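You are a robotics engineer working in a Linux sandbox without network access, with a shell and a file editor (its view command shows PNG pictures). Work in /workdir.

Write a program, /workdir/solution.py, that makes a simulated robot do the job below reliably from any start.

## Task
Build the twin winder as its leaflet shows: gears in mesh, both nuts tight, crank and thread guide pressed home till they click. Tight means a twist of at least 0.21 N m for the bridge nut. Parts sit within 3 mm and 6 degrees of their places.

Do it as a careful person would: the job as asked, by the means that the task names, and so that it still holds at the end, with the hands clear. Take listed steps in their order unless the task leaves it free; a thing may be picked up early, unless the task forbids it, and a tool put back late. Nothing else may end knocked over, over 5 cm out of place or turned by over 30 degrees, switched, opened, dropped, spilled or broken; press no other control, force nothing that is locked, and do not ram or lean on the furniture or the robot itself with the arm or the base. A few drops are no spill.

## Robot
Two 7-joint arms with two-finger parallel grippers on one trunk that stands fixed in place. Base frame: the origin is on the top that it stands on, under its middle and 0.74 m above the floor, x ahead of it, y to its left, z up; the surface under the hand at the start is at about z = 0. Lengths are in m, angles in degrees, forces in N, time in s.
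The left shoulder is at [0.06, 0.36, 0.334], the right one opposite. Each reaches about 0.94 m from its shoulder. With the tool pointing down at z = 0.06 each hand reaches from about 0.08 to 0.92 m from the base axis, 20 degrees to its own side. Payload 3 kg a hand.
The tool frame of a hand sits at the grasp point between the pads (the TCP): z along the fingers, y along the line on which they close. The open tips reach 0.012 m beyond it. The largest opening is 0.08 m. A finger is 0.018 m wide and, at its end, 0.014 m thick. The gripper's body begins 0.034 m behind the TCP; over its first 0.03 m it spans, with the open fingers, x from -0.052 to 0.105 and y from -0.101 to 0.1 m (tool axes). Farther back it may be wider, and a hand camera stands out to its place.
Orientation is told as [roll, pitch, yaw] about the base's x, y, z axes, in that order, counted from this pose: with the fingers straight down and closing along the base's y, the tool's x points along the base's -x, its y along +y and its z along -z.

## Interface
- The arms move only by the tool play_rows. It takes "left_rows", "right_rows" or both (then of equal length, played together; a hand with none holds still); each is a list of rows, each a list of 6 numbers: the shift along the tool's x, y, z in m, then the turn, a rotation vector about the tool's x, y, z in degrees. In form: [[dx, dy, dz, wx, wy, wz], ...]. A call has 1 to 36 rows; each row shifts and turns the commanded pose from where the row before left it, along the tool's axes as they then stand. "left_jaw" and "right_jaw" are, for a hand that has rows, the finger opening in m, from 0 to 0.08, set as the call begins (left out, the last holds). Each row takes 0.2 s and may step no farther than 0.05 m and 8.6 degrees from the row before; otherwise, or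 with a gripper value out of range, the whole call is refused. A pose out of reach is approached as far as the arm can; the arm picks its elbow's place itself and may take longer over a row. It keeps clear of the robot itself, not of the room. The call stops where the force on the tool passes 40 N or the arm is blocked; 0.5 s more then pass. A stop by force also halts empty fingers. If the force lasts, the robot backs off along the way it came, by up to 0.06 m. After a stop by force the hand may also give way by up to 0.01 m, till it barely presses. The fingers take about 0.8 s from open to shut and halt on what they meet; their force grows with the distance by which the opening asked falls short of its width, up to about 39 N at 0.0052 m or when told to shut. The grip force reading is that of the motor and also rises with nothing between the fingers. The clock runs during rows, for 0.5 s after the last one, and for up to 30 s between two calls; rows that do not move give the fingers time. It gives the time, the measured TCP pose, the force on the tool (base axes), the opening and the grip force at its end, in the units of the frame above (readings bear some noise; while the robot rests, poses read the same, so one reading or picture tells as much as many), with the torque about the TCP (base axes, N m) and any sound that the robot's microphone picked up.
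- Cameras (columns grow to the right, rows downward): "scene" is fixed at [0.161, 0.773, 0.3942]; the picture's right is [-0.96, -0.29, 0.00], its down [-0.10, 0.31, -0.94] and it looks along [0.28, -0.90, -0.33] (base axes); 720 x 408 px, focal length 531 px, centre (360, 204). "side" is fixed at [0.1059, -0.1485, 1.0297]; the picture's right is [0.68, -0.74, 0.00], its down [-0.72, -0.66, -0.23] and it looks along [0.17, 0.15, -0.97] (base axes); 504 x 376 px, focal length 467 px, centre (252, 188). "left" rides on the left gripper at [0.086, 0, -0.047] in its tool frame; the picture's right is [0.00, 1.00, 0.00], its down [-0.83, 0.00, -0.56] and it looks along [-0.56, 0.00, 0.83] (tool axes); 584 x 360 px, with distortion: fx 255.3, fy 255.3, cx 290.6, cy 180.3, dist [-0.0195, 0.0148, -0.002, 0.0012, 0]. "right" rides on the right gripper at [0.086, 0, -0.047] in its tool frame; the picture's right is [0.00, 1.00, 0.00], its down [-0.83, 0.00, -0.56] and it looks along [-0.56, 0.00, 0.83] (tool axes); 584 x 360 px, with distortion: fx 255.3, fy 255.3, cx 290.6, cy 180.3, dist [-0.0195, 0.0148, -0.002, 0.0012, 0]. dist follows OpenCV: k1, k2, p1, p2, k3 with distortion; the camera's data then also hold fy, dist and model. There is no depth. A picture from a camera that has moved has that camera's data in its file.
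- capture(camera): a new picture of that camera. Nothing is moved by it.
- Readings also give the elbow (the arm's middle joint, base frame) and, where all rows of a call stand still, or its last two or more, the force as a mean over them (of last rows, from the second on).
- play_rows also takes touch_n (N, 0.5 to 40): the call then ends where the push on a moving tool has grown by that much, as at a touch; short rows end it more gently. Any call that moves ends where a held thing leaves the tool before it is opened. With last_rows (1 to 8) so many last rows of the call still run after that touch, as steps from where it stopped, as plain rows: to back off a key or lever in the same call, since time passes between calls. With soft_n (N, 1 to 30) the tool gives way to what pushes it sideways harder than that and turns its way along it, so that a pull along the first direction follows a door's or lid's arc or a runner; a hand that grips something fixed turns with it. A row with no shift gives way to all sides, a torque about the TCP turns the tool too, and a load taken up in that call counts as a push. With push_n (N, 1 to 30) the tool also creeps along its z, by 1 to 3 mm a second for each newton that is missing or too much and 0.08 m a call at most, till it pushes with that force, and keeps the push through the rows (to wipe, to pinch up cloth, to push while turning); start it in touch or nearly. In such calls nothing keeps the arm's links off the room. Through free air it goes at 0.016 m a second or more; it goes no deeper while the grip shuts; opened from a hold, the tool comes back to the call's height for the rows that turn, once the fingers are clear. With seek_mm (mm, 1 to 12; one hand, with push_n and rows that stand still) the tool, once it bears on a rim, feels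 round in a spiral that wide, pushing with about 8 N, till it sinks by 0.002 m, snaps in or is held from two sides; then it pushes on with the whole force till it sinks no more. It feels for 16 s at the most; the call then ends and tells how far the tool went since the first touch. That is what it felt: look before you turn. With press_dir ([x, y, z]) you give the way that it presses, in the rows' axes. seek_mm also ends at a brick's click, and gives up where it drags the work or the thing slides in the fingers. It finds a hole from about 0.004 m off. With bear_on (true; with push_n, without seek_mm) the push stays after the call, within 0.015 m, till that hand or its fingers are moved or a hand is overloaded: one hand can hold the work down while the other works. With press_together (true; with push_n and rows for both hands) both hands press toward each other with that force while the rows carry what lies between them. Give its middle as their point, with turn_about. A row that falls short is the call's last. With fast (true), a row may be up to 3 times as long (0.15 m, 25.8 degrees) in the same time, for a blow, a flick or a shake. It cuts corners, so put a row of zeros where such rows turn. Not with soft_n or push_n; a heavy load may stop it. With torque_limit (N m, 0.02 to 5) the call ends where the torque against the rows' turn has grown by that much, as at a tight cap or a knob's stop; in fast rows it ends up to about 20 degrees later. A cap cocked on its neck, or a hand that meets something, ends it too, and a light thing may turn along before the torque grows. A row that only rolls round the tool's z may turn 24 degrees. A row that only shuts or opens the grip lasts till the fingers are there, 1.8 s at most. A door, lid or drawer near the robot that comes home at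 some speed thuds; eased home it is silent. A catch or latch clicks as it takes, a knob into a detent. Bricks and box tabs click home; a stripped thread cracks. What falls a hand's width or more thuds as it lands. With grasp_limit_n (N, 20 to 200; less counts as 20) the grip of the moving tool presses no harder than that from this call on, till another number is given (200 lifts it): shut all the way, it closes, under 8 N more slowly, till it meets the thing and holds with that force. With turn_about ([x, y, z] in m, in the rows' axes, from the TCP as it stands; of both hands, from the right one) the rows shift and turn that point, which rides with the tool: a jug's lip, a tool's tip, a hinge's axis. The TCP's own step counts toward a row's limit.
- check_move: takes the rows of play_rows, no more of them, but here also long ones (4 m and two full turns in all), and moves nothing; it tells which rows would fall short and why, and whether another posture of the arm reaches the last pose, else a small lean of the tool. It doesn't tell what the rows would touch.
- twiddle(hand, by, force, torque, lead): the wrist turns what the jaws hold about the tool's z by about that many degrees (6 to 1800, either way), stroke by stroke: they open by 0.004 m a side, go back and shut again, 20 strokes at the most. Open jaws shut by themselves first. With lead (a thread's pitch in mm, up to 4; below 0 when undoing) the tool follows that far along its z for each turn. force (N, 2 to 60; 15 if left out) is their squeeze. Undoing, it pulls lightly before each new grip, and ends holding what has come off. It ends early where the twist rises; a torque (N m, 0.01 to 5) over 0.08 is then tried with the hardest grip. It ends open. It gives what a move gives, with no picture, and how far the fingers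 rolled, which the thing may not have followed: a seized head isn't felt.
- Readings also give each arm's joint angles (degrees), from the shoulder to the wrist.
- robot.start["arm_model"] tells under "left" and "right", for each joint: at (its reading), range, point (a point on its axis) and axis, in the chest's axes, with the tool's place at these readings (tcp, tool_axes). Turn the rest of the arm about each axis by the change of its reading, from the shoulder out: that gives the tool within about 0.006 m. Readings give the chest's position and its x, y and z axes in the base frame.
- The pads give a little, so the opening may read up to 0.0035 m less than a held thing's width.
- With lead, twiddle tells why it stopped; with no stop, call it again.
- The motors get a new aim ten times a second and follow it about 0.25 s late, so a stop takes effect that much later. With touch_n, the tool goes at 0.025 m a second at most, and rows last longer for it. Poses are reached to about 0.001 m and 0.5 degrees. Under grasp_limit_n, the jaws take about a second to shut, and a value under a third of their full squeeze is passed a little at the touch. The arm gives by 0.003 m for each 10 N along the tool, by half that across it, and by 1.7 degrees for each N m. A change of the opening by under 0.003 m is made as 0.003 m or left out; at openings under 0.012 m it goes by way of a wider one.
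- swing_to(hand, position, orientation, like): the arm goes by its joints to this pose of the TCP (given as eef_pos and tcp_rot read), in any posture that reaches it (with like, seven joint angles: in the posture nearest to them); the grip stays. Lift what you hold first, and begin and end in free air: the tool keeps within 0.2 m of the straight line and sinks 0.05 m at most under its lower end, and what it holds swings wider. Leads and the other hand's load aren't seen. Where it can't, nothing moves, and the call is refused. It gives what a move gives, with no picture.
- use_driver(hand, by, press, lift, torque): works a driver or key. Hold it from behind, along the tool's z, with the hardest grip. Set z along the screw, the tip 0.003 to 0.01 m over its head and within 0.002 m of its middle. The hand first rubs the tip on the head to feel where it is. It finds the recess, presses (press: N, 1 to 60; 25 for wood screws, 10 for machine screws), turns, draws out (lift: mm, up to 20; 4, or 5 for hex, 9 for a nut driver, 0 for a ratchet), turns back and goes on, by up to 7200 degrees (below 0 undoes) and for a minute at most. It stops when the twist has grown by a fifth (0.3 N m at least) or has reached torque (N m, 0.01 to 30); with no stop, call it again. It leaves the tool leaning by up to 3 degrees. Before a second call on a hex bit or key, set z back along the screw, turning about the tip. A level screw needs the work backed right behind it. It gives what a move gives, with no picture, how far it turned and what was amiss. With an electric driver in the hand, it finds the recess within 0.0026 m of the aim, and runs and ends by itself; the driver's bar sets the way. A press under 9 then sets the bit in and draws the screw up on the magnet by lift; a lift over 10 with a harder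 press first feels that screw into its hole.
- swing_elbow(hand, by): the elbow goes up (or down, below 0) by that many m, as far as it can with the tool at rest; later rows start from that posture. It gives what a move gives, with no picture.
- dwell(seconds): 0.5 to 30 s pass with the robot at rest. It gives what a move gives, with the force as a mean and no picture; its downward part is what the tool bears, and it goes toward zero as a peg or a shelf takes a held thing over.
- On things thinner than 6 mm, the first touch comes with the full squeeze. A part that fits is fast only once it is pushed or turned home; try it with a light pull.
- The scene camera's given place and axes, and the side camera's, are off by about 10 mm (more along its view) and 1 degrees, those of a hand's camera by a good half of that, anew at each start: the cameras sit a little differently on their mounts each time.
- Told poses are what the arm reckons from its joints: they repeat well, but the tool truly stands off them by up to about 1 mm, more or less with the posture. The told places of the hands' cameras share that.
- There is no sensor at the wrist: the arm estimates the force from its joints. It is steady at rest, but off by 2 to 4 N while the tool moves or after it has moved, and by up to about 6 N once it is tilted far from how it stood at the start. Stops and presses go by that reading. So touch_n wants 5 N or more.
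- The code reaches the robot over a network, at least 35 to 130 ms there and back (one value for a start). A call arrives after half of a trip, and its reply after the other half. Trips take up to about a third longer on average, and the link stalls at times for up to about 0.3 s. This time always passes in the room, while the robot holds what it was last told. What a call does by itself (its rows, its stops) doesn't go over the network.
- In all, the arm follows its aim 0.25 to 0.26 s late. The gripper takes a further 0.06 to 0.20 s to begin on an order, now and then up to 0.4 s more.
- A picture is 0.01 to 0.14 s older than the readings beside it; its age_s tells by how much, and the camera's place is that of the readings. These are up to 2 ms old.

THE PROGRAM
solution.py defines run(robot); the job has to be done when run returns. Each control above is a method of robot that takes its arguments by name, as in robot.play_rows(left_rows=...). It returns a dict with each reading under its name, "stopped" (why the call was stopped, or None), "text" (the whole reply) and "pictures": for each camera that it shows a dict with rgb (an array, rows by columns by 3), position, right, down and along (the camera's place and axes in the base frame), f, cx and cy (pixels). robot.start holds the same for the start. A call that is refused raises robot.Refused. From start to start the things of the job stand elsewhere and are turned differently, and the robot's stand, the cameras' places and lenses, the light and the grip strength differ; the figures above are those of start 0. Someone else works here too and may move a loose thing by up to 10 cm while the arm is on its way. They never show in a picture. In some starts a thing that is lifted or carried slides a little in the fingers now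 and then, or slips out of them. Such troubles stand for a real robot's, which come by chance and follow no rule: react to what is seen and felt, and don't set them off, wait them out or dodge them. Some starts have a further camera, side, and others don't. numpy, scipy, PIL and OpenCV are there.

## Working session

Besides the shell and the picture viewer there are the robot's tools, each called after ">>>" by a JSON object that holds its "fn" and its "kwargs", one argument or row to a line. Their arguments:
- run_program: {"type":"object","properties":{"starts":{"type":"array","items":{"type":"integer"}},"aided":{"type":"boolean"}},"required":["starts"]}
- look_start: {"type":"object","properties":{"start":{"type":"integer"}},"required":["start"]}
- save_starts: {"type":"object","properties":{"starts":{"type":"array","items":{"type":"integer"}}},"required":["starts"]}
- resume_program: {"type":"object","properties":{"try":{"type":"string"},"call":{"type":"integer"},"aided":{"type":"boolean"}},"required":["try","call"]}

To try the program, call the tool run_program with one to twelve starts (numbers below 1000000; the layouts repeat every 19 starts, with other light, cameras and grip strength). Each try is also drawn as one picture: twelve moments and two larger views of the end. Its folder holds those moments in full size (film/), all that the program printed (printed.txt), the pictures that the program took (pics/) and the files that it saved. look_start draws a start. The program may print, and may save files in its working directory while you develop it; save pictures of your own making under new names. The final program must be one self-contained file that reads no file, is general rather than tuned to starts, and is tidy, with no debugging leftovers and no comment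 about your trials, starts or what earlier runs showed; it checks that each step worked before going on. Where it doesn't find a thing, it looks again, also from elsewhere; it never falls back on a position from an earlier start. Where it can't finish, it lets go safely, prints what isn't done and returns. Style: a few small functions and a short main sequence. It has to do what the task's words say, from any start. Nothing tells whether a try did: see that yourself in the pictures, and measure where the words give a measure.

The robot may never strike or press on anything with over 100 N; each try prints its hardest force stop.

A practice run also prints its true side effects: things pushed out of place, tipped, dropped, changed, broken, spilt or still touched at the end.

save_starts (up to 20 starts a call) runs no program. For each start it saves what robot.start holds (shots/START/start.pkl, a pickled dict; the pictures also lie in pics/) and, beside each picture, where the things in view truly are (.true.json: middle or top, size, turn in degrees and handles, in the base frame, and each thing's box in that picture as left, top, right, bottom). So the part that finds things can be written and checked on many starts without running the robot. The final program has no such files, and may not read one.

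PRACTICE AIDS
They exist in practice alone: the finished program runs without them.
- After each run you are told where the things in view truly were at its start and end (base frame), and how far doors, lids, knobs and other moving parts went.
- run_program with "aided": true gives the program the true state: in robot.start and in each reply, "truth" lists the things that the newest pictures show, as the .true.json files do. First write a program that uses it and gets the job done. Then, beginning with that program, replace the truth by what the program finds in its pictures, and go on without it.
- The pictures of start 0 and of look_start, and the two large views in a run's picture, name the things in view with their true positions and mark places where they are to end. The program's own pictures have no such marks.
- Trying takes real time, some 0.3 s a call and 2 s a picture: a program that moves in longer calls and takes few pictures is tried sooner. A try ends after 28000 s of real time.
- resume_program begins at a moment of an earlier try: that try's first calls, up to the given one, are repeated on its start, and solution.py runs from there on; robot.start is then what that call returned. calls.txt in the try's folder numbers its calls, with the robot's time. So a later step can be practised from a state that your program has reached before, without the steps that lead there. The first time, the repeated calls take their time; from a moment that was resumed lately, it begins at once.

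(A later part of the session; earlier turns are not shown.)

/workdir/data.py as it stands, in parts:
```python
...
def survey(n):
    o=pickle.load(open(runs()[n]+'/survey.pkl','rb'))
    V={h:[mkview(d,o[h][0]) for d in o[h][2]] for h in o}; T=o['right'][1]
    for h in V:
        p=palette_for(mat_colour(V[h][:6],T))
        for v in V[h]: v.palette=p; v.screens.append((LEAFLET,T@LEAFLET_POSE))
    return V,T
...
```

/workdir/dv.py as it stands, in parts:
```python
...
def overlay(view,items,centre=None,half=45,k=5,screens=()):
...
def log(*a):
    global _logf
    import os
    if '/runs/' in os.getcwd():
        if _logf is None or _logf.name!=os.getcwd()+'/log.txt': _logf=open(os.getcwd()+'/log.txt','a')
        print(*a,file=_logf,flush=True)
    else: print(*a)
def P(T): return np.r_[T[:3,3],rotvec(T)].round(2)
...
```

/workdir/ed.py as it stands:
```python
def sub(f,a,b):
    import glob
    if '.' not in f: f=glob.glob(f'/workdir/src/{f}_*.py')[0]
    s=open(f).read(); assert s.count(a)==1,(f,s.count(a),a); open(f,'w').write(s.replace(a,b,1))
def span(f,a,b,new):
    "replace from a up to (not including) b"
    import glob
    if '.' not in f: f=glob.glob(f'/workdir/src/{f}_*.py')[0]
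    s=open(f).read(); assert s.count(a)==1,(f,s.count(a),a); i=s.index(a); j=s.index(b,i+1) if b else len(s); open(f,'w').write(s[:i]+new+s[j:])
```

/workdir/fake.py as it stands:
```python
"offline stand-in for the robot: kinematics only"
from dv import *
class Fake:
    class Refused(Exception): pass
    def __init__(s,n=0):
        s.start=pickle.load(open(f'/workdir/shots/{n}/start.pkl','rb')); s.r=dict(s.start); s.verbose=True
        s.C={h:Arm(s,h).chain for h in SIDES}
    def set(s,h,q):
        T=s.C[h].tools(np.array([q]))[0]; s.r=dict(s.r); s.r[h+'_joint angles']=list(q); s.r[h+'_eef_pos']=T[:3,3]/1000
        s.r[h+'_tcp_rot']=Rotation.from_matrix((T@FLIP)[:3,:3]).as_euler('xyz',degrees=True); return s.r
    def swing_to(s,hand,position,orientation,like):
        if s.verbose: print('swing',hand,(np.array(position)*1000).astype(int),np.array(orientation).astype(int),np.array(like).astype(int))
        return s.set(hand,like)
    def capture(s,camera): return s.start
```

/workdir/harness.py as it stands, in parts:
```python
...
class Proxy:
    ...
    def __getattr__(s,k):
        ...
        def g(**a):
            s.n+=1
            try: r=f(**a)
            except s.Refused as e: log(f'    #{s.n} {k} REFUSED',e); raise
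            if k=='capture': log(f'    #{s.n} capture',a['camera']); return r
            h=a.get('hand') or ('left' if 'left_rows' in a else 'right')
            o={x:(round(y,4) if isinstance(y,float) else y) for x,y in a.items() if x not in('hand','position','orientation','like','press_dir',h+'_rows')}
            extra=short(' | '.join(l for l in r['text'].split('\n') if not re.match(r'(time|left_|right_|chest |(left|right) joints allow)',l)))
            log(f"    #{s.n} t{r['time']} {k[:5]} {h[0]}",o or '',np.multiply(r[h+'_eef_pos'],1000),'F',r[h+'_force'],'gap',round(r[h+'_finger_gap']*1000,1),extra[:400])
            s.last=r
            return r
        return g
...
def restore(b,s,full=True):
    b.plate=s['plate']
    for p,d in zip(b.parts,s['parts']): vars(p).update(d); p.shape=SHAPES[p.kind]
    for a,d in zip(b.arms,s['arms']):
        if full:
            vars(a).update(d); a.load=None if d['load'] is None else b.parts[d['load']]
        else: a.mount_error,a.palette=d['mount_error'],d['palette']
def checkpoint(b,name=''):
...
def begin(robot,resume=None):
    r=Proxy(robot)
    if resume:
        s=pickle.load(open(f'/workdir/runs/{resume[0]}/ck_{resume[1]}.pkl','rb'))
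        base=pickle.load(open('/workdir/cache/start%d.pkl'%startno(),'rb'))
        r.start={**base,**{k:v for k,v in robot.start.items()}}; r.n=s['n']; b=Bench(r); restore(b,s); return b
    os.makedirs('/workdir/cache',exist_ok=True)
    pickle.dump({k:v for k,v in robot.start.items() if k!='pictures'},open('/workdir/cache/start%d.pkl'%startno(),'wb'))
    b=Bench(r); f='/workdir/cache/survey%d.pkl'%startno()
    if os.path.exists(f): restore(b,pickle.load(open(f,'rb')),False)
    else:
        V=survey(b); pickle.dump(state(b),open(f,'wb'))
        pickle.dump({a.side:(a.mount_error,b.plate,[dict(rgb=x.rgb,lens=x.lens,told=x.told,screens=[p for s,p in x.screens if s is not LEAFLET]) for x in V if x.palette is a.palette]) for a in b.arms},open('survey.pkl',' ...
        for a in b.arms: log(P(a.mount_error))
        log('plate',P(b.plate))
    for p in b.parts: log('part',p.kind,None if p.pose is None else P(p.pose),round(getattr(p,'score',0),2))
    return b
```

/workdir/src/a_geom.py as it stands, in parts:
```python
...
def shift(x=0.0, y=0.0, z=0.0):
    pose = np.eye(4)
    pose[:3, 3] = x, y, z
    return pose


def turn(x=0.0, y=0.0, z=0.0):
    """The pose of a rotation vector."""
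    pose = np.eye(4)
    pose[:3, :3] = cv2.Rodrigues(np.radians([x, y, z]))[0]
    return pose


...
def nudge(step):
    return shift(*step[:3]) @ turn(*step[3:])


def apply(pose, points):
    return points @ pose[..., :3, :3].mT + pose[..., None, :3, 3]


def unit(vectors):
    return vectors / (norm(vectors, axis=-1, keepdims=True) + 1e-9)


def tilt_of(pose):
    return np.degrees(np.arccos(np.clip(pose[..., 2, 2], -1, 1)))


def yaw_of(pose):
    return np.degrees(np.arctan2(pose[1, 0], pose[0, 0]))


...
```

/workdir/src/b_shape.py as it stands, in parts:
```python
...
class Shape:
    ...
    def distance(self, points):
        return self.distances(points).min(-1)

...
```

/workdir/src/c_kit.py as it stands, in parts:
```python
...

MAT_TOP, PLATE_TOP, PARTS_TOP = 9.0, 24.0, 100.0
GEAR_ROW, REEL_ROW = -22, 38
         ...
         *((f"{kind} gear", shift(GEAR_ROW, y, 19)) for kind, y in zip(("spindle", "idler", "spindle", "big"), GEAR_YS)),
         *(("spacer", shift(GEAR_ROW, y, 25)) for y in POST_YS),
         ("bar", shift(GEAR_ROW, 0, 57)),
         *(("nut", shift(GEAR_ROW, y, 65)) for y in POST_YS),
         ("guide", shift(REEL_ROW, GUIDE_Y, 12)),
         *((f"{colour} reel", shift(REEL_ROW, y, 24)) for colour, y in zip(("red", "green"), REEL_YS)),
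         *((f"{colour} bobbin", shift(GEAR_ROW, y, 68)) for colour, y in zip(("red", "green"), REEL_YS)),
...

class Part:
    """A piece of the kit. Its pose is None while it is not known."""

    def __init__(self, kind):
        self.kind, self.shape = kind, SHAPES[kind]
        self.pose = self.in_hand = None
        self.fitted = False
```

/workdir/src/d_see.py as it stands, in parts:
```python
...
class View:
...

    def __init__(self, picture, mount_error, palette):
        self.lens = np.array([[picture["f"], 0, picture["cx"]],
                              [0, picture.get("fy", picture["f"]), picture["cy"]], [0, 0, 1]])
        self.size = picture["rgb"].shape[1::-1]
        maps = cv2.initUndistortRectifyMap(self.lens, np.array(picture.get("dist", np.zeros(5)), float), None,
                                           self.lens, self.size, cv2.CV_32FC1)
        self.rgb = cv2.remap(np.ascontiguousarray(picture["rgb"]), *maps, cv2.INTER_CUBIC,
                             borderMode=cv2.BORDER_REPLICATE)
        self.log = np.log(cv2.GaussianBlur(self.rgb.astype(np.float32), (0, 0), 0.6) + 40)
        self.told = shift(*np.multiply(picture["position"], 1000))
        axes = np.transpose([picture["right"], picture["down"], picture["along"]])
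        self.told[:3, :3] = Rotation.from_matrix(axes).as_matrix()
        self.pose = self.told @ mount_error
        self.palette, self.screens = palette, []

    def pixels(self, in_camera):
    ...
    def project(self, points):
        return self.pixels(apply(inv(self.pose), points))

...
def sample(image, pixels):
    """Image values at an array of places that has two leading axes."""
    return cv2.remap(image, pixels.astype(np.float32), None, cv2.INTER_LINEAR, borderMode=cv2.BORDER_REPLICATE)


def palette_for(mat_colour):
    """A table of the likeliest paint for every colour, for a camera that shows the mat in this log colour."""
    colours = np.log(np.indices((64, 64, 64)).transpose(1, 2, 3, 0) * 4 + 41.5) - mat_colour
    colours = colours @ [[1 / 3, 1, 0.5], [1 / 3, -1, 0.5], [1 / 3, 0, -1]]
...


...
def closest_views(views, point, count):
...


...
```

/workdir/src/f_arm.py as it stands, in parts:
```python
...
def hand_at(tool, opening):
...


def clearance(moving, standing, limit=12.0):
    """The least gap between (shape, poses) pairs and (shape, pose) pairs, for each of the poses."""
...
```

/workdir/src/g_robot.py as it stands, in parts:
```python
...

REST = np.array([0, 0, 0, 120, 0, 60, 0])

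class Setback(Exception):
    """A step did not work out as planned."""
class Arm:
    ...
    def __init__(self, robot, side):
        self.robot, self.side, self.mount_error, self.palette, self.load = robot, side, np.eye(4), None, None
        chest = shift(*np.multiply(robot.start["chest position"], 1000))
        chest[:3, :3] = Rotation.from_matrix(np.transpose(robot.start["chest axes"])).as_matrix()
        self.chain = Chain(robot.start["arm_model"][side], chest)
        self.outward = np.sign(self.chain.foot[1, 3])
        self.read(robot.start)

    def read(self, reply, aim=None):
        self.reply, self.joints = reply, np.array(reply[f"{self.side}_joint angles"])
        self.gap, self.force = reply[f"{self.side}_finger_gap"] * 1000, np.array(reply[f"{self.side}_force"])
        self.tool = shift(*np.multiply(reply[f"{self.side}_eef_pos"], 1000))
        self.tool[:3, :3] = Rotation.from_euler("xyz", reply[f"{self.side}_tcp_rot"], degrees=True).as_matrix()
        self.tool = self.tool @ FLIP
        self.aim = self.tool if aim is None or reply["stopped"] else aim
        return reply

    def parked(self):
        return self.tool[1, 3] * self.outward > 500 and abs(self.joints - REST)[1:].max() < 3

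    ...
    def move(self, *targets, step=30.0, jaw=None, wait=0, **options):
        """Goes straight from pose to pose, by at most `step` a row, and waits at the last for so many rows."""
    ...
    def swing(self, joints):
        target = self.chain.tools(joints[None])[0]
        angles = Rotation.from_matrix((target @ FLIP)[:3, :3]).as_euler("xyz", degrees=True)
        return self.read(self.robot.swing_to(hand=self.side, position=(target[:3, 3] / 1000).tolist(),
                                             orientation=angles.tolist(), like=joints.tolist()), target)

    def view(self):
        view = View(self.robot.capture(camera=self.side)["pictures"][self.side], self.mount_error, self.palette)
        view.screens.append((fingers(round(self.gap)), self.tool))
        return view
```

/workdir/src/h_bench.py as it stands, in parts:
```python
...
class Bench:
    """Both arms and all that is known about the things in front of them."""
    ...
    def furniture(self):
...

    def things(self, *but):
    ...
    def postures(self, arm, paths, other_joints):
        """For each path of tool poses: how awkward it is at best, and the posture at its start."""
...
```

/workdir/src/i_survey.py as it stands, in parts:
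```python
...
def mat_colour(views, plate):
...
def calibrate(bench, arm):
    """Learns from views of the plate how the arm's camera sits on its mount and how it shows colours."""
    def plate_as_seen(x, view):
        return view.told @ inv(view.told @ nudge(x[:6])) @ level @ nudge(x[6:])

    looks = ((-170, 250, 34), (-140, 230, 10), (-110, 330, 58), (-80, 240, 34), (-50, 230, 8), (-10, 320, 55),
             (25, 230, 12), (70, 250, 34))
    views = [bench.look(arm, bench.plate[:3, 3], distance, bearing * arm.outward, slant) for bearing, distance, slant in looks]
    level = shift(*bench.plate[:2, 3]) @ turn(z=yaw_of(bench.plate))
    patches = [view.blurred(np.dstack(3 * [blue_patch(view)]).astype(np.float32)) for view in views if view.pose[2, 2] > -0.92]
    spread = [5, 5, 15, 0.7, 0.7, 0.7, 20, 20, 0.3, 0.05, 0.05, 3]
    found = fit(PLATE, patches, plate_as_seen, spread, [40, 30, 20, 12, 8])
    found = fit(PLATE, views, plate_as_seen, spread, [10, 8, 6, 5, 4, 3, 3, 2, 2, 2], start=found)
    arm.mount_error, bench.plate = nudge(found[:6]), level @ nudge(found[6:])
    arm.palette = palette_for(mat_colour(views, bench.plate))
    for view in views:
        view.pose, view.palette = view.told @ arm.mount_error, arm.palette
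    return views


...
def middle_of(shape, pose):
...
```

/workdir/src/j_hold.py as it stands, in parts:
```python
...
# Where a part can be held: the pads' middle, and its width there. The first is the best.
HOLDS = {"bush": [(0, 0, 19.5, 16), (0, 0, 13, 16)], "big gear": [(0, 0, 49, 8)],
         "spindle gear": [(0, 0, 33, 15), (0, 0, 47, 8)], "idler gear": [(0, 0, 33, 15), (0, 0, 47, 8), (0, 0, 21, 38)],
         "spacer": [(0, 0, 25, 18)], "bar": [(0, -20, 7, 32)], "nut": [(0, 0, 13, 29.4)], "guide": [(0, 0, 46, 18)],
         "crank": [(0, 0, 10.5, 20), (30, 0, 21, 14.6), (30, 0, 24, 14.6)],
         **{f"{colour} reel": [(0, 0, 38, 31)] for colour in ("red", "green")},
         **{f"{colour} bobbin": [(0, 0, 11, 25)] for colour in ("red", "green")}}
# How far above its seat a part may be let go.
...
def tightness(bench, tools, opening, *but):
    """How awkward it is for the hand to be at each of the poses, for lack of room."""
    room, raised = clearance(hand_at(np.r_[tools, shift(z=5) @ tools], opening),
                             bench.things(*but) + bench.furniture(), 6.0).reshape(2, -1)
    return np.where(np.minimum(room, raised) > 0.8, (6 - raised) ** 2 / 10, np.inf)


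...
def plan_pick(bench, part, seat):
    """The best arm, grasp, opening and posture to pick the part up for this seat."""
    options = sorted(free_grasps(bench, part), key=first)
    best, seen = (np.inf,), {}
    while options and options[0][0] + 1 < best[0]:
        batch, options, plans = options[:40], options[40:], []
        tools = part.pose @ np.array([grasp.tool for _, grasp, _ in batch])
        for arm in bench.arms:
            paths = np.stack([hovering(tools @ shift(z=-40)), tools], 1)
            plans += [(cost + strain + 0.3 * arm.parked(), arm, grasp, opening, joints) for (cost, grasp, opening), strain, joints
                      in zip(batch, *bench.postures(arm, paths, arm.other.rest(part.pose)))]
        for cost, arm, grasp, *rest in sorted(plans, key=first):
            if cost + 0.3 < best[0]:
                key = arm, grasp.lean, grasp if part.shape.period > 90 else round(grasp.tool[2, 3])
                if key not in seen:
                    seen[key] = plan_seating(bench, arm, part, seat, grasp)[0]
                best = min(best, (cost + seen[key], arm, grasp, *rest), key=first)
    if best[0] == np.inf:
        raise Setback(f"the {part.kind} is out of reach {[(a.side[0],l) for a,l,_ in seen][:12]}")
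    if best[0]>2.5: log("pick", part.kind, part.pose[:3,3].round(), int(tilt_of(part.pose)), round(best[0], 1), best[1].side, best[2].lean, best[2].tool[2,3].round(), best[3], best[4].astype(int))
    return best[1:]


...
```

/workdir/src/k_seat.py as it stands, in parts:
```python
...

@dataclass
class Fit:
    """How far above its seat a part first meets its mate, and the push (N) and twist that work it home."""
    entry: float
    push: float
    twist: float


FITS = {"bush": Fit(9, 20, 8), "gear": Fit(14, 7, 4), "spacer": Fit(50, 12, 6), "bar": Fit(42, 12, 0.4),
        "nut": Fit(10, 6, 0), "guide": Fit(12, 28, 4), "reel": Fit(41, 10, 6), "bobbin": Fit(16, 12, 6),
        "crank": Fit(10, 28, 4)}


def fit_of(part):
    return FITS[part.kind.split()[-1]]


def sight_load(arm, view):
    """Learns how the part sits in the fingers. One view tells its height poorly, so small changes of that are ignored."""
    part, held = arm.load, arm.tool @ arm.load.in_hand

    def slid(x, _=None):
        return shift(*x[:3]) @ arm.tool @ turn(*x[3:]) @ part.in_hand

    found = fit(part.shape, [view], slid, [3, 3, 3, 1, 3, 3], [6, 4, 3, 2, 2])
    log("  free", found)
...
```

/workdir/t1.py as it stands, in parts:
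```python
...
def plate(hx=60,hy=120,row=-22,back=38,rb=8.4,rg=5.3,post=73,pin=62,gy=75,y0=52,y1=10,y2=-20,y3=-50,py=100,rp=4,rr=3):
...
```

View /workdir/runs/015_start2/film.png

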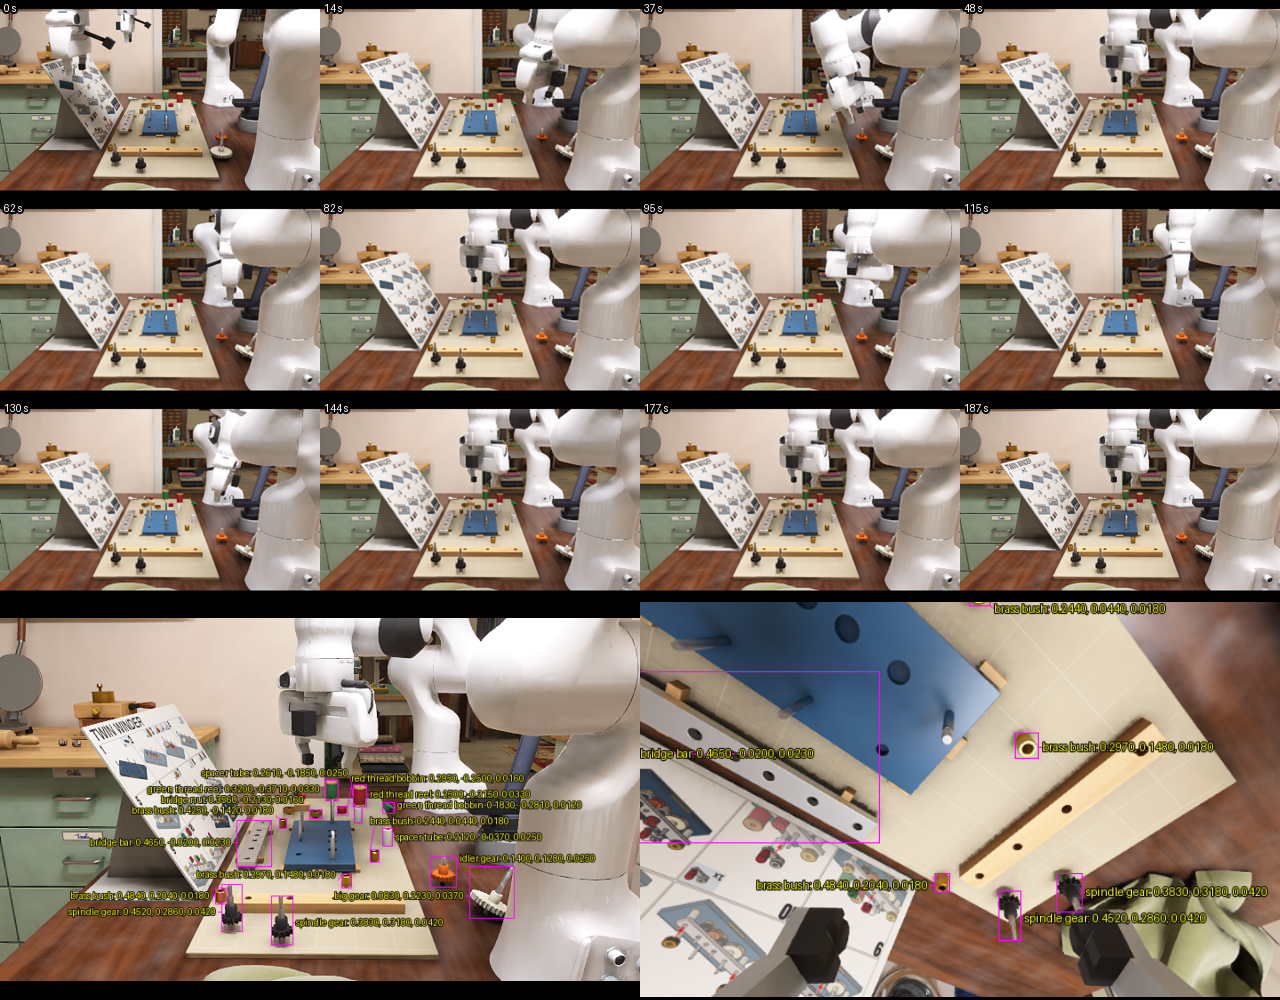

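```bash
cd /workdir && python3 - <<'E'
from ed import *
sub('c','9.0, 24.0, 100.0','9.0, 25.0, 100.0')
sub('c','shift(GEAR_ROW, y, 25)','shift(GEAR_ROW, y, PLATE_TOP)')
sub('c','shift(REEL_ROW, y, 24)','shift(REEL_ROW, y, PLATE_TOP)')
sub('c','shift(REEL_ROW, GUIDE_Y, 12)','shift(REEL_ROW, GUIDE_Y, 13)')
span('c','class Part',None,'''@dataclass
class Fit:
    """How a part goes home: the height over its seat at which it meets its mate, the push (N) and twist that
    work it down, and the height of the face to press on."""
    entry: float
    push: float
    twist: float
    face: float


FITS = {"bush": Fit(9.5, 24, 10, 18), "big gear": Fit(14, 8, 2, 80), "spindle gear": Fit(14, 8, 4, 65),
        "idler gear": Fit(14, 8, 3, 50), "spacer": Fit(51, 20, 6, 32), "bar": Fit(42, 14, 0.4, 8),
        "nut": Fit(10, 6, 0, 14), "guide": Fit(12, 30, 5, 53), "crank": Fit(10, 30, 3, 11),
        **{f"{colour} reel": Fit(41, 16, 6, 48) for colour in ("red", "green")},
        **{f"{colour} bobbin": Fit(16, 20, 6, 13) for colour in ("red", "green")}}


class Part:
    """A piece of the kit. Its pose is None while it is carried or lost."""

    def __init__(self, kind):
        self.kind, self.shape, self.fit = kind, SHAPES[kind], FITS[kind]
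        self.pose = self.last_seen = self.in_hand = None
        self.fitted = False
''')
# drift
sub('g','np.array([0, 0, 0, 120, 0, 60, 0])','np.array([0, 20, 0, 100, 0, 85, 0])')
sub('g','''        self.robot, self.side, self.mount_error, self.palette, self.load = robot, side, np.eye(4), None, None
''','''        self.robot, self.side = robot, side
        self.mount_error, self.told_error = np.eye(4), np.eye(4)
        self.palette = self.load = self.grasp = self.other = None
''')
sub('g','self.tool = self.tool @ FLIP','self.tool = self.told_error @ self.tool @ FLIP')
sub('g','like=joints.tolist()), target)','like=joints.tolist()),\n                         self.told_error @ target)')
sub('g','''self.mount_error, self.palette)
        view.screens''','''self)
        view.screens''')
sub('g','abs(self.joints - REST)[1:].max() < 3','abs(self.joints - REST)[1:].max() < 10')
sub('d','def __init__(self, picture, mount_error, palette):','def __init__(self, picture, arm):')
sub('d','''        self.pose = self.told @ mount_error
        self.palette, self.screens = palette, []
''','''        self.screens = []
        self.correct(arm)

    def correct(self, arm):
        self.pose, self.palette = arm.told_error @ self.told @ arm.mount_error, arm.palette
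''')
sub('i','20, 20, 0.3, 0.05, 0.05, 3]','20, 20, 1.5, 0.05, 0.05, 3]')
span('i','    arm.mount_error, bench.plate =','    return views','''    seen = level @ nudge(found[6:])
    if arm.other.palette is None:
        bench.plate = shift(*seen[:2, 3]) @ turn(z=yaw_of(seen))
    arm.mount_error, arm.told_error = nudge(found[:6]), shift(*(bench.plate - seen)[:3, 3])
    arm.palette = palette_for(mat_colour(views, bench.plate))
    arm.read(arm.reply)
    for view in views:
        view.correct(arm)
''')
sub('harness.py',"else: a.mount_error,a.palette=d['mount_error'],d['palette']","else: a.mount_error,a.palette,a.told_error=d['mount_error'],d['palette'],d['told_error']; a.read(a.reply)")
sub('harness.py',"told=x.told,","told=a.told_error@x.told,")
sub('harness.py',"log(P(a.mount_error))","log('mount',P(a.mount_error),a.told_error[:3,3])")
sub('harness.py',"            s.last=r\n","            if k=='swing_to' and abs(np.subtract(r[h+'_joint angles'],a['like'])).max()>15: log('    posture differs',np.round(a['like']),r[h+'_joint angles'])\n")
E
rm cache/survey2.pkl
cat > src/j_plan.py <<'E'

# ---------------------------------------------------------------- choosing how to hold a part and where to take it

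HOVER, STANDOFF = 175, 38
# Where a part can be held: the pads' middle, and its width there. The first is the best.
HOLDS = {"bush": [(0, 0, 20.5, 16), (0, 0, 13, 16), (0, 0, 9, 16)],
         "big gear": [(0, 0, 49, 8), (0, 0, 62, 8), (0, 0, 4, 8)],
         "spindle gear": [(0, 0, 33, 15), (0, 0, 47, 8), (0, 0, 20, 27)],
         "idler gear": [(0, 0, 33, 15), (0, 0, 47, 8), (0, 0, 21, 39), (0, 0, 4, 8)],
         "spacer": [(0, 0, 25, 18), (0, 0, 16, 18)], "bar": [(0, -20, 7, 32)], "nut": [(0, 0, 13, 29.4)],
         "guide": [(0, 0, 46, 18), (0, 0, 24, 10)], "crank": [(0, 0, 10.5, 20), (30, 0, 21, 14.6), (30, 0, 24, 14.6)],
         **{f"{colour} reel": [(0, 0, 38, 31), (0, 0, 24, 30)] for colour in ("red", "green")},
         **{f"{colour} bobbin": [(0, 0, 11, 25)] for colour in ("red", "green")}}
# The least tilts at which a part rests safely on the mat, where it cannot just stand or lie.
RESTS = {"big gear": [26], "idler gear": [40], "spindle gear": [], "guide": [], "bar": []}


@dataclass(eq=False)
class Grasp:
    """The tool's pose in the part's frame, the width held and the opening to come in with."""
    tool: np.ndarray
    width: float
    opening: float
    cost: float


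@dataclass(eq=False)
class Goal:
    """Poses of a part that differ by level shifts and turns only, and how unwelcome each is."""
    poses: np.ndarray
    costs: np.ndarray


def hovering(tools):
    tools = tools.copy()
    tools[..., 2, 3] = np.maximum(tools[..., 2, 3], HOVER)
    return tools


def spun(pose, period=15.0):
    """The pose, turned all the way round the vertical through it."""
    pivot = shift(*pose[:3, 3])
    return np.array([pivot @ turn(z=spin) for spin in np.arange(0, 359, period)]) @ inv(pivot) @ pose


def slant_cost(tools):
    return ((180 - tilt_of(tools)) / 35) ** 2 + (3 * tools[..., 2, 1]) ** 2


def tightness(bench, tools, opening, *but):
    """How awkward it is for the hand to be at each of the poses, for lack of room."""
    room, raised = clearance(hand_at(np.r_[tools, shift(z=5) @ tools], opening),
                             bench.things(*but) + bench.furniture(), 6.0).reshape(2, -1)
    return np.where(np.minimum(room, raised) > 0.8, (6 - raised) ** 2 / 10, np.inf)


def strain(bench, arm, tools, standoff=0):
    """How awkward it is for the arm to come down to each of the poses, and its postures above them."""
    paths = np.stack([hovering(tools @ shift(z=-standoff)), tools], 1)
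    return bench.postures(arm, paths, arm.other.rest(tools[0]))


def grasps_of(bench, part):
    """The grasps for which there is room round the part."""
    level = np.degrees(np.arctan2(part.pose[2, 1], part.pose[2, 0])) if part.shape.period < 90 else 0
    spins = [turn(z=level + spin) for spin in range(0, 360, 15)]
    if part.kind == "bar":
        spins = [turn(y=roll) @ turn(z=spin) for roll in (0, -13, -16) for spin in (90, -90)]
    turns = np.array([spin @ turn(y=lean) @ FLIP for spin in spins for lean in range(-180, 180, 15)])
    turns = turns[(tilt_of(part.pose @ turns) > 125) & (slant_cost(part.pose @ turns) < 3.5)]
    depths = np.repeat([3, 6, 8, 9.5], len(turns))
    for rank, (*point, width) in enumerate(HOLDS[part.kind]):
        grips = shift(*point) @ np.tile(turns, (4, 1, 1)) @ np.array([shift(z=-depth) for depth in depths])
        tools = part.pose @ grips
        costs = 1.5 * rank + (depths / 8) ** 4 + slant_cost(tools)
        costs[clearance(hand_at(tools, width + 5), [(part.shape, part.pose)], 1.0) < 0.5] = np.inf
        order = np.argsort(costs)[:min(np.isfinite(costs).sum(), 400)]
        for chunk in np.array_split(order, len(order) // 100 + 1):
            poses = np.r_[tools[chunk], tools[chunk] @ shift(z=-STANDOFF)]
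            wide, narrow = (tightness(bench, poses, width + spare, part).reshape(2, -1).max(0) + costs[chunk] + 7 / spare
                            for spare in (14, 7))
            yield from (Grasp(grip, width, width + (14 if a < b else 7), min(a, b))
                        for grip, a, b in zip(grips[chunk], wide, narrow) if b < np.inf)


def seat_goals(part, seat):
    """The part on its seat, in all the ways that look the same."""
    poses = spun(seat, part.shape.period or 15)
    ends = [np.eye(4)] + part.shape.reversible * [shift(*part.shape.middle) @ FLIP @ shift(*-part.shape.middle)]
    return [Goal(poses @ end, np.zeros(len(poses))) for end in ends]


def free_spots(bench, part):
    """The roomiest spot of the mat on either side of the plate."""
    for side in (1, -1):
        spots = apply(bench.plate, np.array([(x, side * y, 22) for x in range(-110, 100, 15) for y in range(0, 320, 15)]))
        room = np.min([shape.distance(apply(inv(pose), spots)) for shape, pose in bench.things(part)[1:]], 0)
        yield spots[np.argmax(np.minimum(room, 70) - norm(spots - [330, 0, 0], axis=1) / 50 - abs(spots[:, 0] - 330) / 8)]


def mat_goals(bench, part, tilt):
    """The part set down on the mat at this tilt; if that is far from upright, so that it can be raised from there."""
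    axis = unit(np.cross(part.pose[:3, 2] + [1e-6, 0, 0], [0, 0, 1]))
    pose = turn(*axis * (tilt_of(part.pose) - tilt)) @ part.pose
    points = apply(pose, part.shape.rims[:, :3])
    pose = shift(*-middle_of(part.shape, pose)[:2], MAT_TOP - points[:, 2].min()) @ pose
    raising = (shift(*apply(pose, np.array(HOLDS[part.kind])[:1, :3])[0]) @ turn(z=np.degrees(np.arctan2(-axis[0], axis[1])))
               @ turn(y=-45) @ turn(z=180) @ FLIP @ shift(z=-22))
    for spot in free_spots(bench, part):
        places = spun(shift(*spot[:2]))
        costs = np.zeros(len(places))
        if tilt > 60:
            costs = np.min([strain(bench, arm, places @ raising, STANDOFF)[0] for arm in bench.arms], 0)
            costs = 3 * (costs + tightness(bench, places @ raising, 40, part))
        yield Goal(places @ pose, costs)


def plan_landing(bench, arm, part, goal, grasp):
    """The cost of the best way to bring the part so held to the goal, its pose there and the posture above."""
    tools = goal.poses @ grasp.tool
    costs = goal.costs + tightness(bench, shift(z=1) @ tools, grasp.width + 7, part)
    free = np.flatnonzero(costs < np.inf)
    if not len(free):
        return np.inf, None, None
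    strains, joints = strain(bench, arm, tools[free])
    best = np.argmin(costs[free] + strains)
    return costs[free[best]] + strains[best], goal.poses[free[best]], joints[best]


def plan_move(bench, part, grasps, goals):
    """The cheapest way to bring the part to one of the goals: its cost, the arm, grasp, first posture and goal."""
    options = sorted(((grasp.cost + slant_cost(goal.poses[0] @ grasp.tool), grasp, goal) for goal in goals
                      for grasp in grasps if tilt_of(goal.poses[0] @ grasp.tool) > 100), key=first)[:400]
    best, landings = (np.inf,), {}
    while options and options[0][0] + 1 < best[0]:
        batch, options, plans = options[:40], options[40:], []
        tools = part.pose @ np.array([grasp.tool for _, grasp, _ in batch])
        for arm in bench.arms:
            plans += [(cost + effort + 0.5 * arm.parked(), arm, grasp, joints, goal)
                      for (cost, grasp, goal), effort, joints in zip(batch, *strain(bench, arm, tools, STANDOFF))]
        for cost, arm, grasp, joints, goal in sorted(plans, key=first):
            if cost + 0.3 < best[0] and len(landings) < 60:
                round_goal = part.shape.period < 90 and abs(goal.poses[0, 2, 2]) > 0.999
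                key = arm, goal, tuple(grasp.tool[2].round(1)) if round_goal else grasp
                if key not in landings:
                    landings[key] = plan_landing(bench, arm, part, goal, grasp)[0]
                best = min(best, (cost + landings[key], arm, grasp, joints, goal), key=first)
    return best


def plan_next(bench, part, seat):
    """Whether the next move takes the part to its seat rather than to a better pose on the mat, and that move."""
    grasps, tilt = list(grasps_of(bench, part)), tilt_of(part.pose)
    best = direct = plan_move(bench, part, grasps, seat_goals(part, seat))
    detours = [(3 + rest / 15, rest) for rest in RESTS.get(part.kind, [0, 90]) if rest < tilt - 15] + [(10, tilt)]
    for toll, rest in detours:
        if toll + 3 < best[0]:
            cost, *move = plan_move(bench, part, grasps, list(mat_goals(bench, part, rest)))
            best = min(best, (toll + cost, *move), key=first)
    if best[0] == np.inf:
        raise Setback(f"the {part.kind} is out of reach")
    log("plan", part.kind, part.pose[:3,3].round(), int(tilt), 'seat' if best is direct else 'mat %d'%tilt_of(best[4].poses[0]), 'cost', round(best[0], 1), best[1].side, 'slant', int(180-tilt_of(part.pose@best[2].tool)), int(180-tilt_of(best[4].poses[0]@best[2].tool)), 'at', best[2].tool[:3,3].round(), best[2].opening, best[3].astype(int))
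    return best is direct, *best[1:]
E
rm src/j_hold.py
cat > t11.py <<'E'
from fake import *
import dv
OLD=["bush"] * 4 + ["big gear", "spindle gear", "idler gear", "spindle gear", "spacer", "spacer", "bar", "nut", "nut", "guide", "red reel", "green reel", "red bobbin", "green bobbin", "crank"]
def quiet(*a):
    if a[0]!='plan' or a[6]>3.5 or a[4]!='seat': print(*a)
dv.log=quiet
for n in map(int,sys.argv[1:]):
    b=Bench(Fake(n)); print('start',n); t=time.time()
    import os
    if os.path.exists(f'cache/survey{n}.pkl'):
        import harness; harness.restore(b,pickle.load(open(f'cache/survey{n}.pkl','rb')),False)
    else:
        b.plate,F=pickle.load(open(f'v/found{n}.pkl','rb')); b.plate[2,3]=0; b.parts=[Part(k) for k in OLD]
        for p,(_,q) in zip(b.parts,F): p.pose=q
    for kind,place in STEPS:
        p=next(p for p in b.parts if p.kind==kind and not p.fitted)
        for k in range(4):
            try: seated,arm,g,q,goal=plan_next(b,p,b.plate@place)
            except Setback as e: print('FAIL',e,P(p.pose)[:3].round(),int(tilt_of(p.pose)),len(list(grasps_of(b,p)))); break
            if seated: break
            p.pose=plan_landing(b,arm,p,goal,g)[1]
        else: print('LOOP',kind)
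        p.pose=b.plate@place; p.fitted=True
    print(round(time.time()-t))
E
export OMP_NUM_THREADS=1 OPENBLAS_NUM_THREADS=1; mv src/k_seat.py k_seat_old.py; (timeout 500 python3 -u t11.py 0 2 4 6 > v/o1.txt 2>&1 &  timeout 500 python3 -u t11.py 7 9 11 13 > v/o2.txt 2>&1; wait); cat v/o1.txt v/o2.txt | tr -s ' ' | tr -d '.' | cut -c1-170
```

```text
start 0
plan spindle gear [181 214 19] 105 mat 105 cost 185 right slant 20 20 at [-8 0 15] 41 [ 76 27 -1 101 12 68 73]
plan spindle gear [305 303 29] 105 mat 105 cost 123 right slant 15 15 at [-6 2 33] 29 [ 60 40 2 81 14 61 -110]
plan spindle gear [305 303 29] 105 mat 105 cost 123 right slant 15 15 at [-6 2 33] 29 [ 60 40 2 81 14 61 -110]
plan spindle gear [305 303 29] 105 mat 105 cost 123 right slant 15 15 at [-6 2 33] 29 [ 60 40 2 81 14 61 -110]
LOOP spindle gear
plan guide [ 336 -324 13] 84 mat 84 cost 140 left slant 5 5 at [-8 -0 24] 24 [ 68 43 -1 77 -5 59 -84]
plan guide [ 279 -317 15] 84 seat cost 49 right slant 39 44 at [-6 -0 52] 32 [ 4 -2 0 147 5 75 5]
plan green reel [ 313 -436 15] 89 seat cost 50 left slant 44 45 at [ 4 0 42] 45 [ 41 45 28 100 -31 -3 -179]
plan green bobbin [ 186 -315 8] 35 seat cost 41 left slant 13 45 at [ 4 1 15] 39 [ 73 29 4 104 12 38 -100]
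plan crank [ 459 -317 18] 90 mat 90 cost 178 right slant 4 4 at [30 8 21] 286 [ 1 -3 0 148 2 39 -74]
plan crank [335 314 19] 90 mat 90 cost 177 right slant 4 4 at [30 8 21] 286 [64 34 1 92 4 50 17]
plan crank [335 314 19] 90 mat 90 cost 177 right slant 4 4 at [30 8 21] 286 [64 34 1 92 4 50 17]
plan crank [335 314 19] 90 mat 90 cost 177 right slant 4 4 at [30 8 21] 286 [64 34 1 92 4 50 17]
LOOP crank
19
start 2
plan guide [ 461 -368 16] 86 seat cost 55 right slant 26 60 at [-5 -0 49] 25 [ -1 12 5 124 -8 68 -190]
plan green bobbin [ 186 -281 6] 31 seat cost 39 left slant 16 45 at [-4 -1 15] 39 [ 69 25 6 109 19 40 -110]
plan crank [ 430 -368 19] 89 mat 89 cost 174 left slant 15 15 at [30 9 23] 286 [ 68 46 -2 75 -7 44 -163]
plan crank [ 271 -232 19] 89 mat 89 cost 159 left slant 4 4 at [30 8 21] 286 [ 65 24 0 110 4 43 22]
plan crank [ 271 -232 19] 89 mat 89 cost 159 left slant 4 4 at [30 8 21] 286 [ 65 24 0 110 4 43 22]
plan crank [ 271 -232 19] 89 mat 89 cost 159 left slant 4 4 at [30 8 21] 286 [ 65 24 0 110 4 43 22]
LOOP crank
15
start 4
plan guide [ 312 -356 17] 88 seat cost 60 right slant 43 45 at [-6 -3 53] 32 [ 4 5 0 137 -3 80 -2]
plan green bobbin [ 184 -317 3] 30 seat cost 42 left slant 17 44 at [ 5 1 17] 39 [ 70 30 6 102 18 42 -105]
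FAIL the crank is out of reach [ 545 -297 9] 91 0
14
start 6
plan spindle gear [501 230 19] 107 mat 107 cost 158 right slant 12 12 at [-4 4 17] 41 [ 56 40 -3 85 -9 47 -123]
plan spindle gear [305 321 31] 107 mat 107 cost 113 right slant 2 2 at [-2 2 32] 29 [ 67 36 0 90 2 52 -58]
plan spindle gear [295 308 31] 107 mat 107 cost 113 right slant 2 2 at [-2 2 32] 29 [ 66 37 0 88 2 54 -88]
plan spindle gear [295 308 31] 107 mat 107 cost 113 right slant 2 2 at [-2 2 32] 29 [ 66 37 0 88 2 54 -88]
LOOP spindle gear
plan red reel [ 307 -436 16] 89 mat 89 cost 140 left slant 14 14 at [ 3 -0 39] 45 [ 46 52 34 74 -27 48 -191]
plan red reel [300 303 24] 89 seat cost 42 left slant 44 45 at [ 2 -0 40] 45 [ 15 3 0 140 -2 80 -1]
plan crank [ 517 -267 9] 89 seat cost 85 left slant 29 60 at [32 8 26] 286 [ 71 37 -14 96 -19 23 -130]
12
start 7
plan spacer [ 182 -241 9] 87 mat 87 cost 189 left slant 17 17 at [-8 0 14] 32 [ 73 24 1 108 19 54 60]
plan spacer [ 226 -255 18] 87 seat cost 69 left slant 27 60 at [-8 0 30] 32 [ 44 17 29 130 33 13 -68]
plan guide [ 463 -263 12] 83 seat cost 61 right slant 23 60 at [-7 1 50] 32 [ 5 -9 -5 157 41 35 -114]
FAIL the crank is out of reach [ 379 -343 13] 117 0
12
start 9
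plan guide [ 380 -378 16] 85 mat 85 cost 143 left slant 4 4 at [-6 0 24] 24 [ 66 65 0 36 1 82 -156]
plan guide [ 326 -187 15] 85 seat cost 51 left slant 40 44 at [-6 0 52] 32 [ 53 66 2 35 15 113 28]
plan crank [ 517 -308 5] 49 seat cost 42 left slant 19 30 at [30 3 26] 286 [ 64 58 -5 53 -15 59 69]
14
start 11
FAIL the bush is out of reach [115 222 9] 95 1
plan guide [ 380 -380 14] 83 seat cost 52 right slant 38 44 at [-6 -0 52] 32 [-27 -5 -2 150 33 63 30]
plan red reel [ 268 -495 16] 89 mat 89 cost 159 left slant 29 29 at [-3 0 26] 44 [ 47 60 39 69 -34 33 -188]
plan red reel [312 259 24] 89 seat cost 59 left slant 29 59 at [-7 0 42] 45 [ 23 -4 3 147 -4 65 -186]
plan crank [ 390 -356 19] 90 seat cost 113 right slant 31 60 at [30 8 26] 216 [ 15 -4 2 147 -17 64 -17]
14
start 13
plan spindle gear [453 279 18] 104 mat 104 cost 190 right slant 0 0 at [-5 5 18] 34 [ 57 48 0 68 0 62 -118]
plan spindle gear [299 347 28] 104 mat 104 cost 143 right slant 14 14 at [-4 4 33] 29 [ 63 53 2 59 11 73 -115]
plan spindle gear [299 347 28] 104 mat 104 cost 143 right slant 14 14 at [-4 4 33] 29 [ 63 53 2 59 11 73 -115]
plan spindle gear [299 347 28] 104 mat 104 cost 143 right slant 14 14 at [-4 4 33] 29 [ 63 53 2 59 11 73 -115]
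LOOP spindle gear
FAIL the guide is out of reach [ 312 -256 14] 83 0
plan red reel [ 202 -349 17] 90 mat 90 cost 331 right slant 34 34 at [-8 2 43] 38 [-87 -64 66 170 51 100 8]
plan red reel [311 360 25] 90 mat 90 cost 123 right slant 15 15 at [-3 -0 39] 45 [ 61 44 4 77 15 56 -86]
plan red reel [306 348 25] 90 seat cost 43 left slant 45 44 at [-2 -0 40] 45 [ 4 4 0 139 -1 82 -1]
plan crank [ 393 -245 19] 91 mat 91 cost 138 left slant 4 4 at [30 8 21] 286 [ 62 44 0 74 0 65 -74]
plan crank [ 221 -174 19] 91 mat 91 cost 139 left slant 4 4 at [30 8 21] 286 [ 67 16 1 121 5 42 2]
plan crank [ 221 -174 19] 91 mat 91 cost 139 left slant 4 4 at [30 8 21] 286 [ 67 16 1 121 5 42 2]
plan crank [ 221 -174 19] 91 mat 91 cost 139 left slant 4 4 at [30 8 21] 286 [ 67 16 1 121 5 42 2]
LOOP crank
18
```

```bash
cd /workdir && export OMP_NUM_THREADS=1 OPENBLAS_NUM_THREADS=1; cat > t16.py <<'E'
from data import *
ims=[]
for n in (2,5,8):
    V,T=survey(n); A=V['left']+V['right']; T[2,3]=0
    c=(T@shift(0,245,25))[:3,3]; v=closest_views(A,c,6)
    X,Y=np.meshgrid(np.arange(-125,125,.25),np.arange(265,225,-.25)); px=v[1].project(apply(T,np.dstack([X,Y,0*X+25])))
    im=sample(v[1].rgb,px)
    for x in range(-120,121,10): cv2.line(im,(int((x+125)*4),0),(int((x+125)*4),16 if x%50 else 30),(0,0,255))
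    ims.append(im)
row=[]
for n,p in ((4,(545,-297,10)),(7,(379,-343,15)),(13,(312,-256,14)),(11,(115,222,9))):
    V,T=survey(n); A=V['left']+V['right']; v=closest_views(A,np.array(p,float),6); print(n,T[:2,3])
    row.append(cv2.resize(overlay(v[0],[],p,80,2),(250,250)))
cv2.imwrite('v/a.png',np.vstack(ims+[np.hstack(row)])[...,::-1])
E
python3 t16.py
```

```text
4 [340.7  -19.33]
7 [340.39  30.26]
13 [289.87  30.35]
11 [289.97 -69.93]
```

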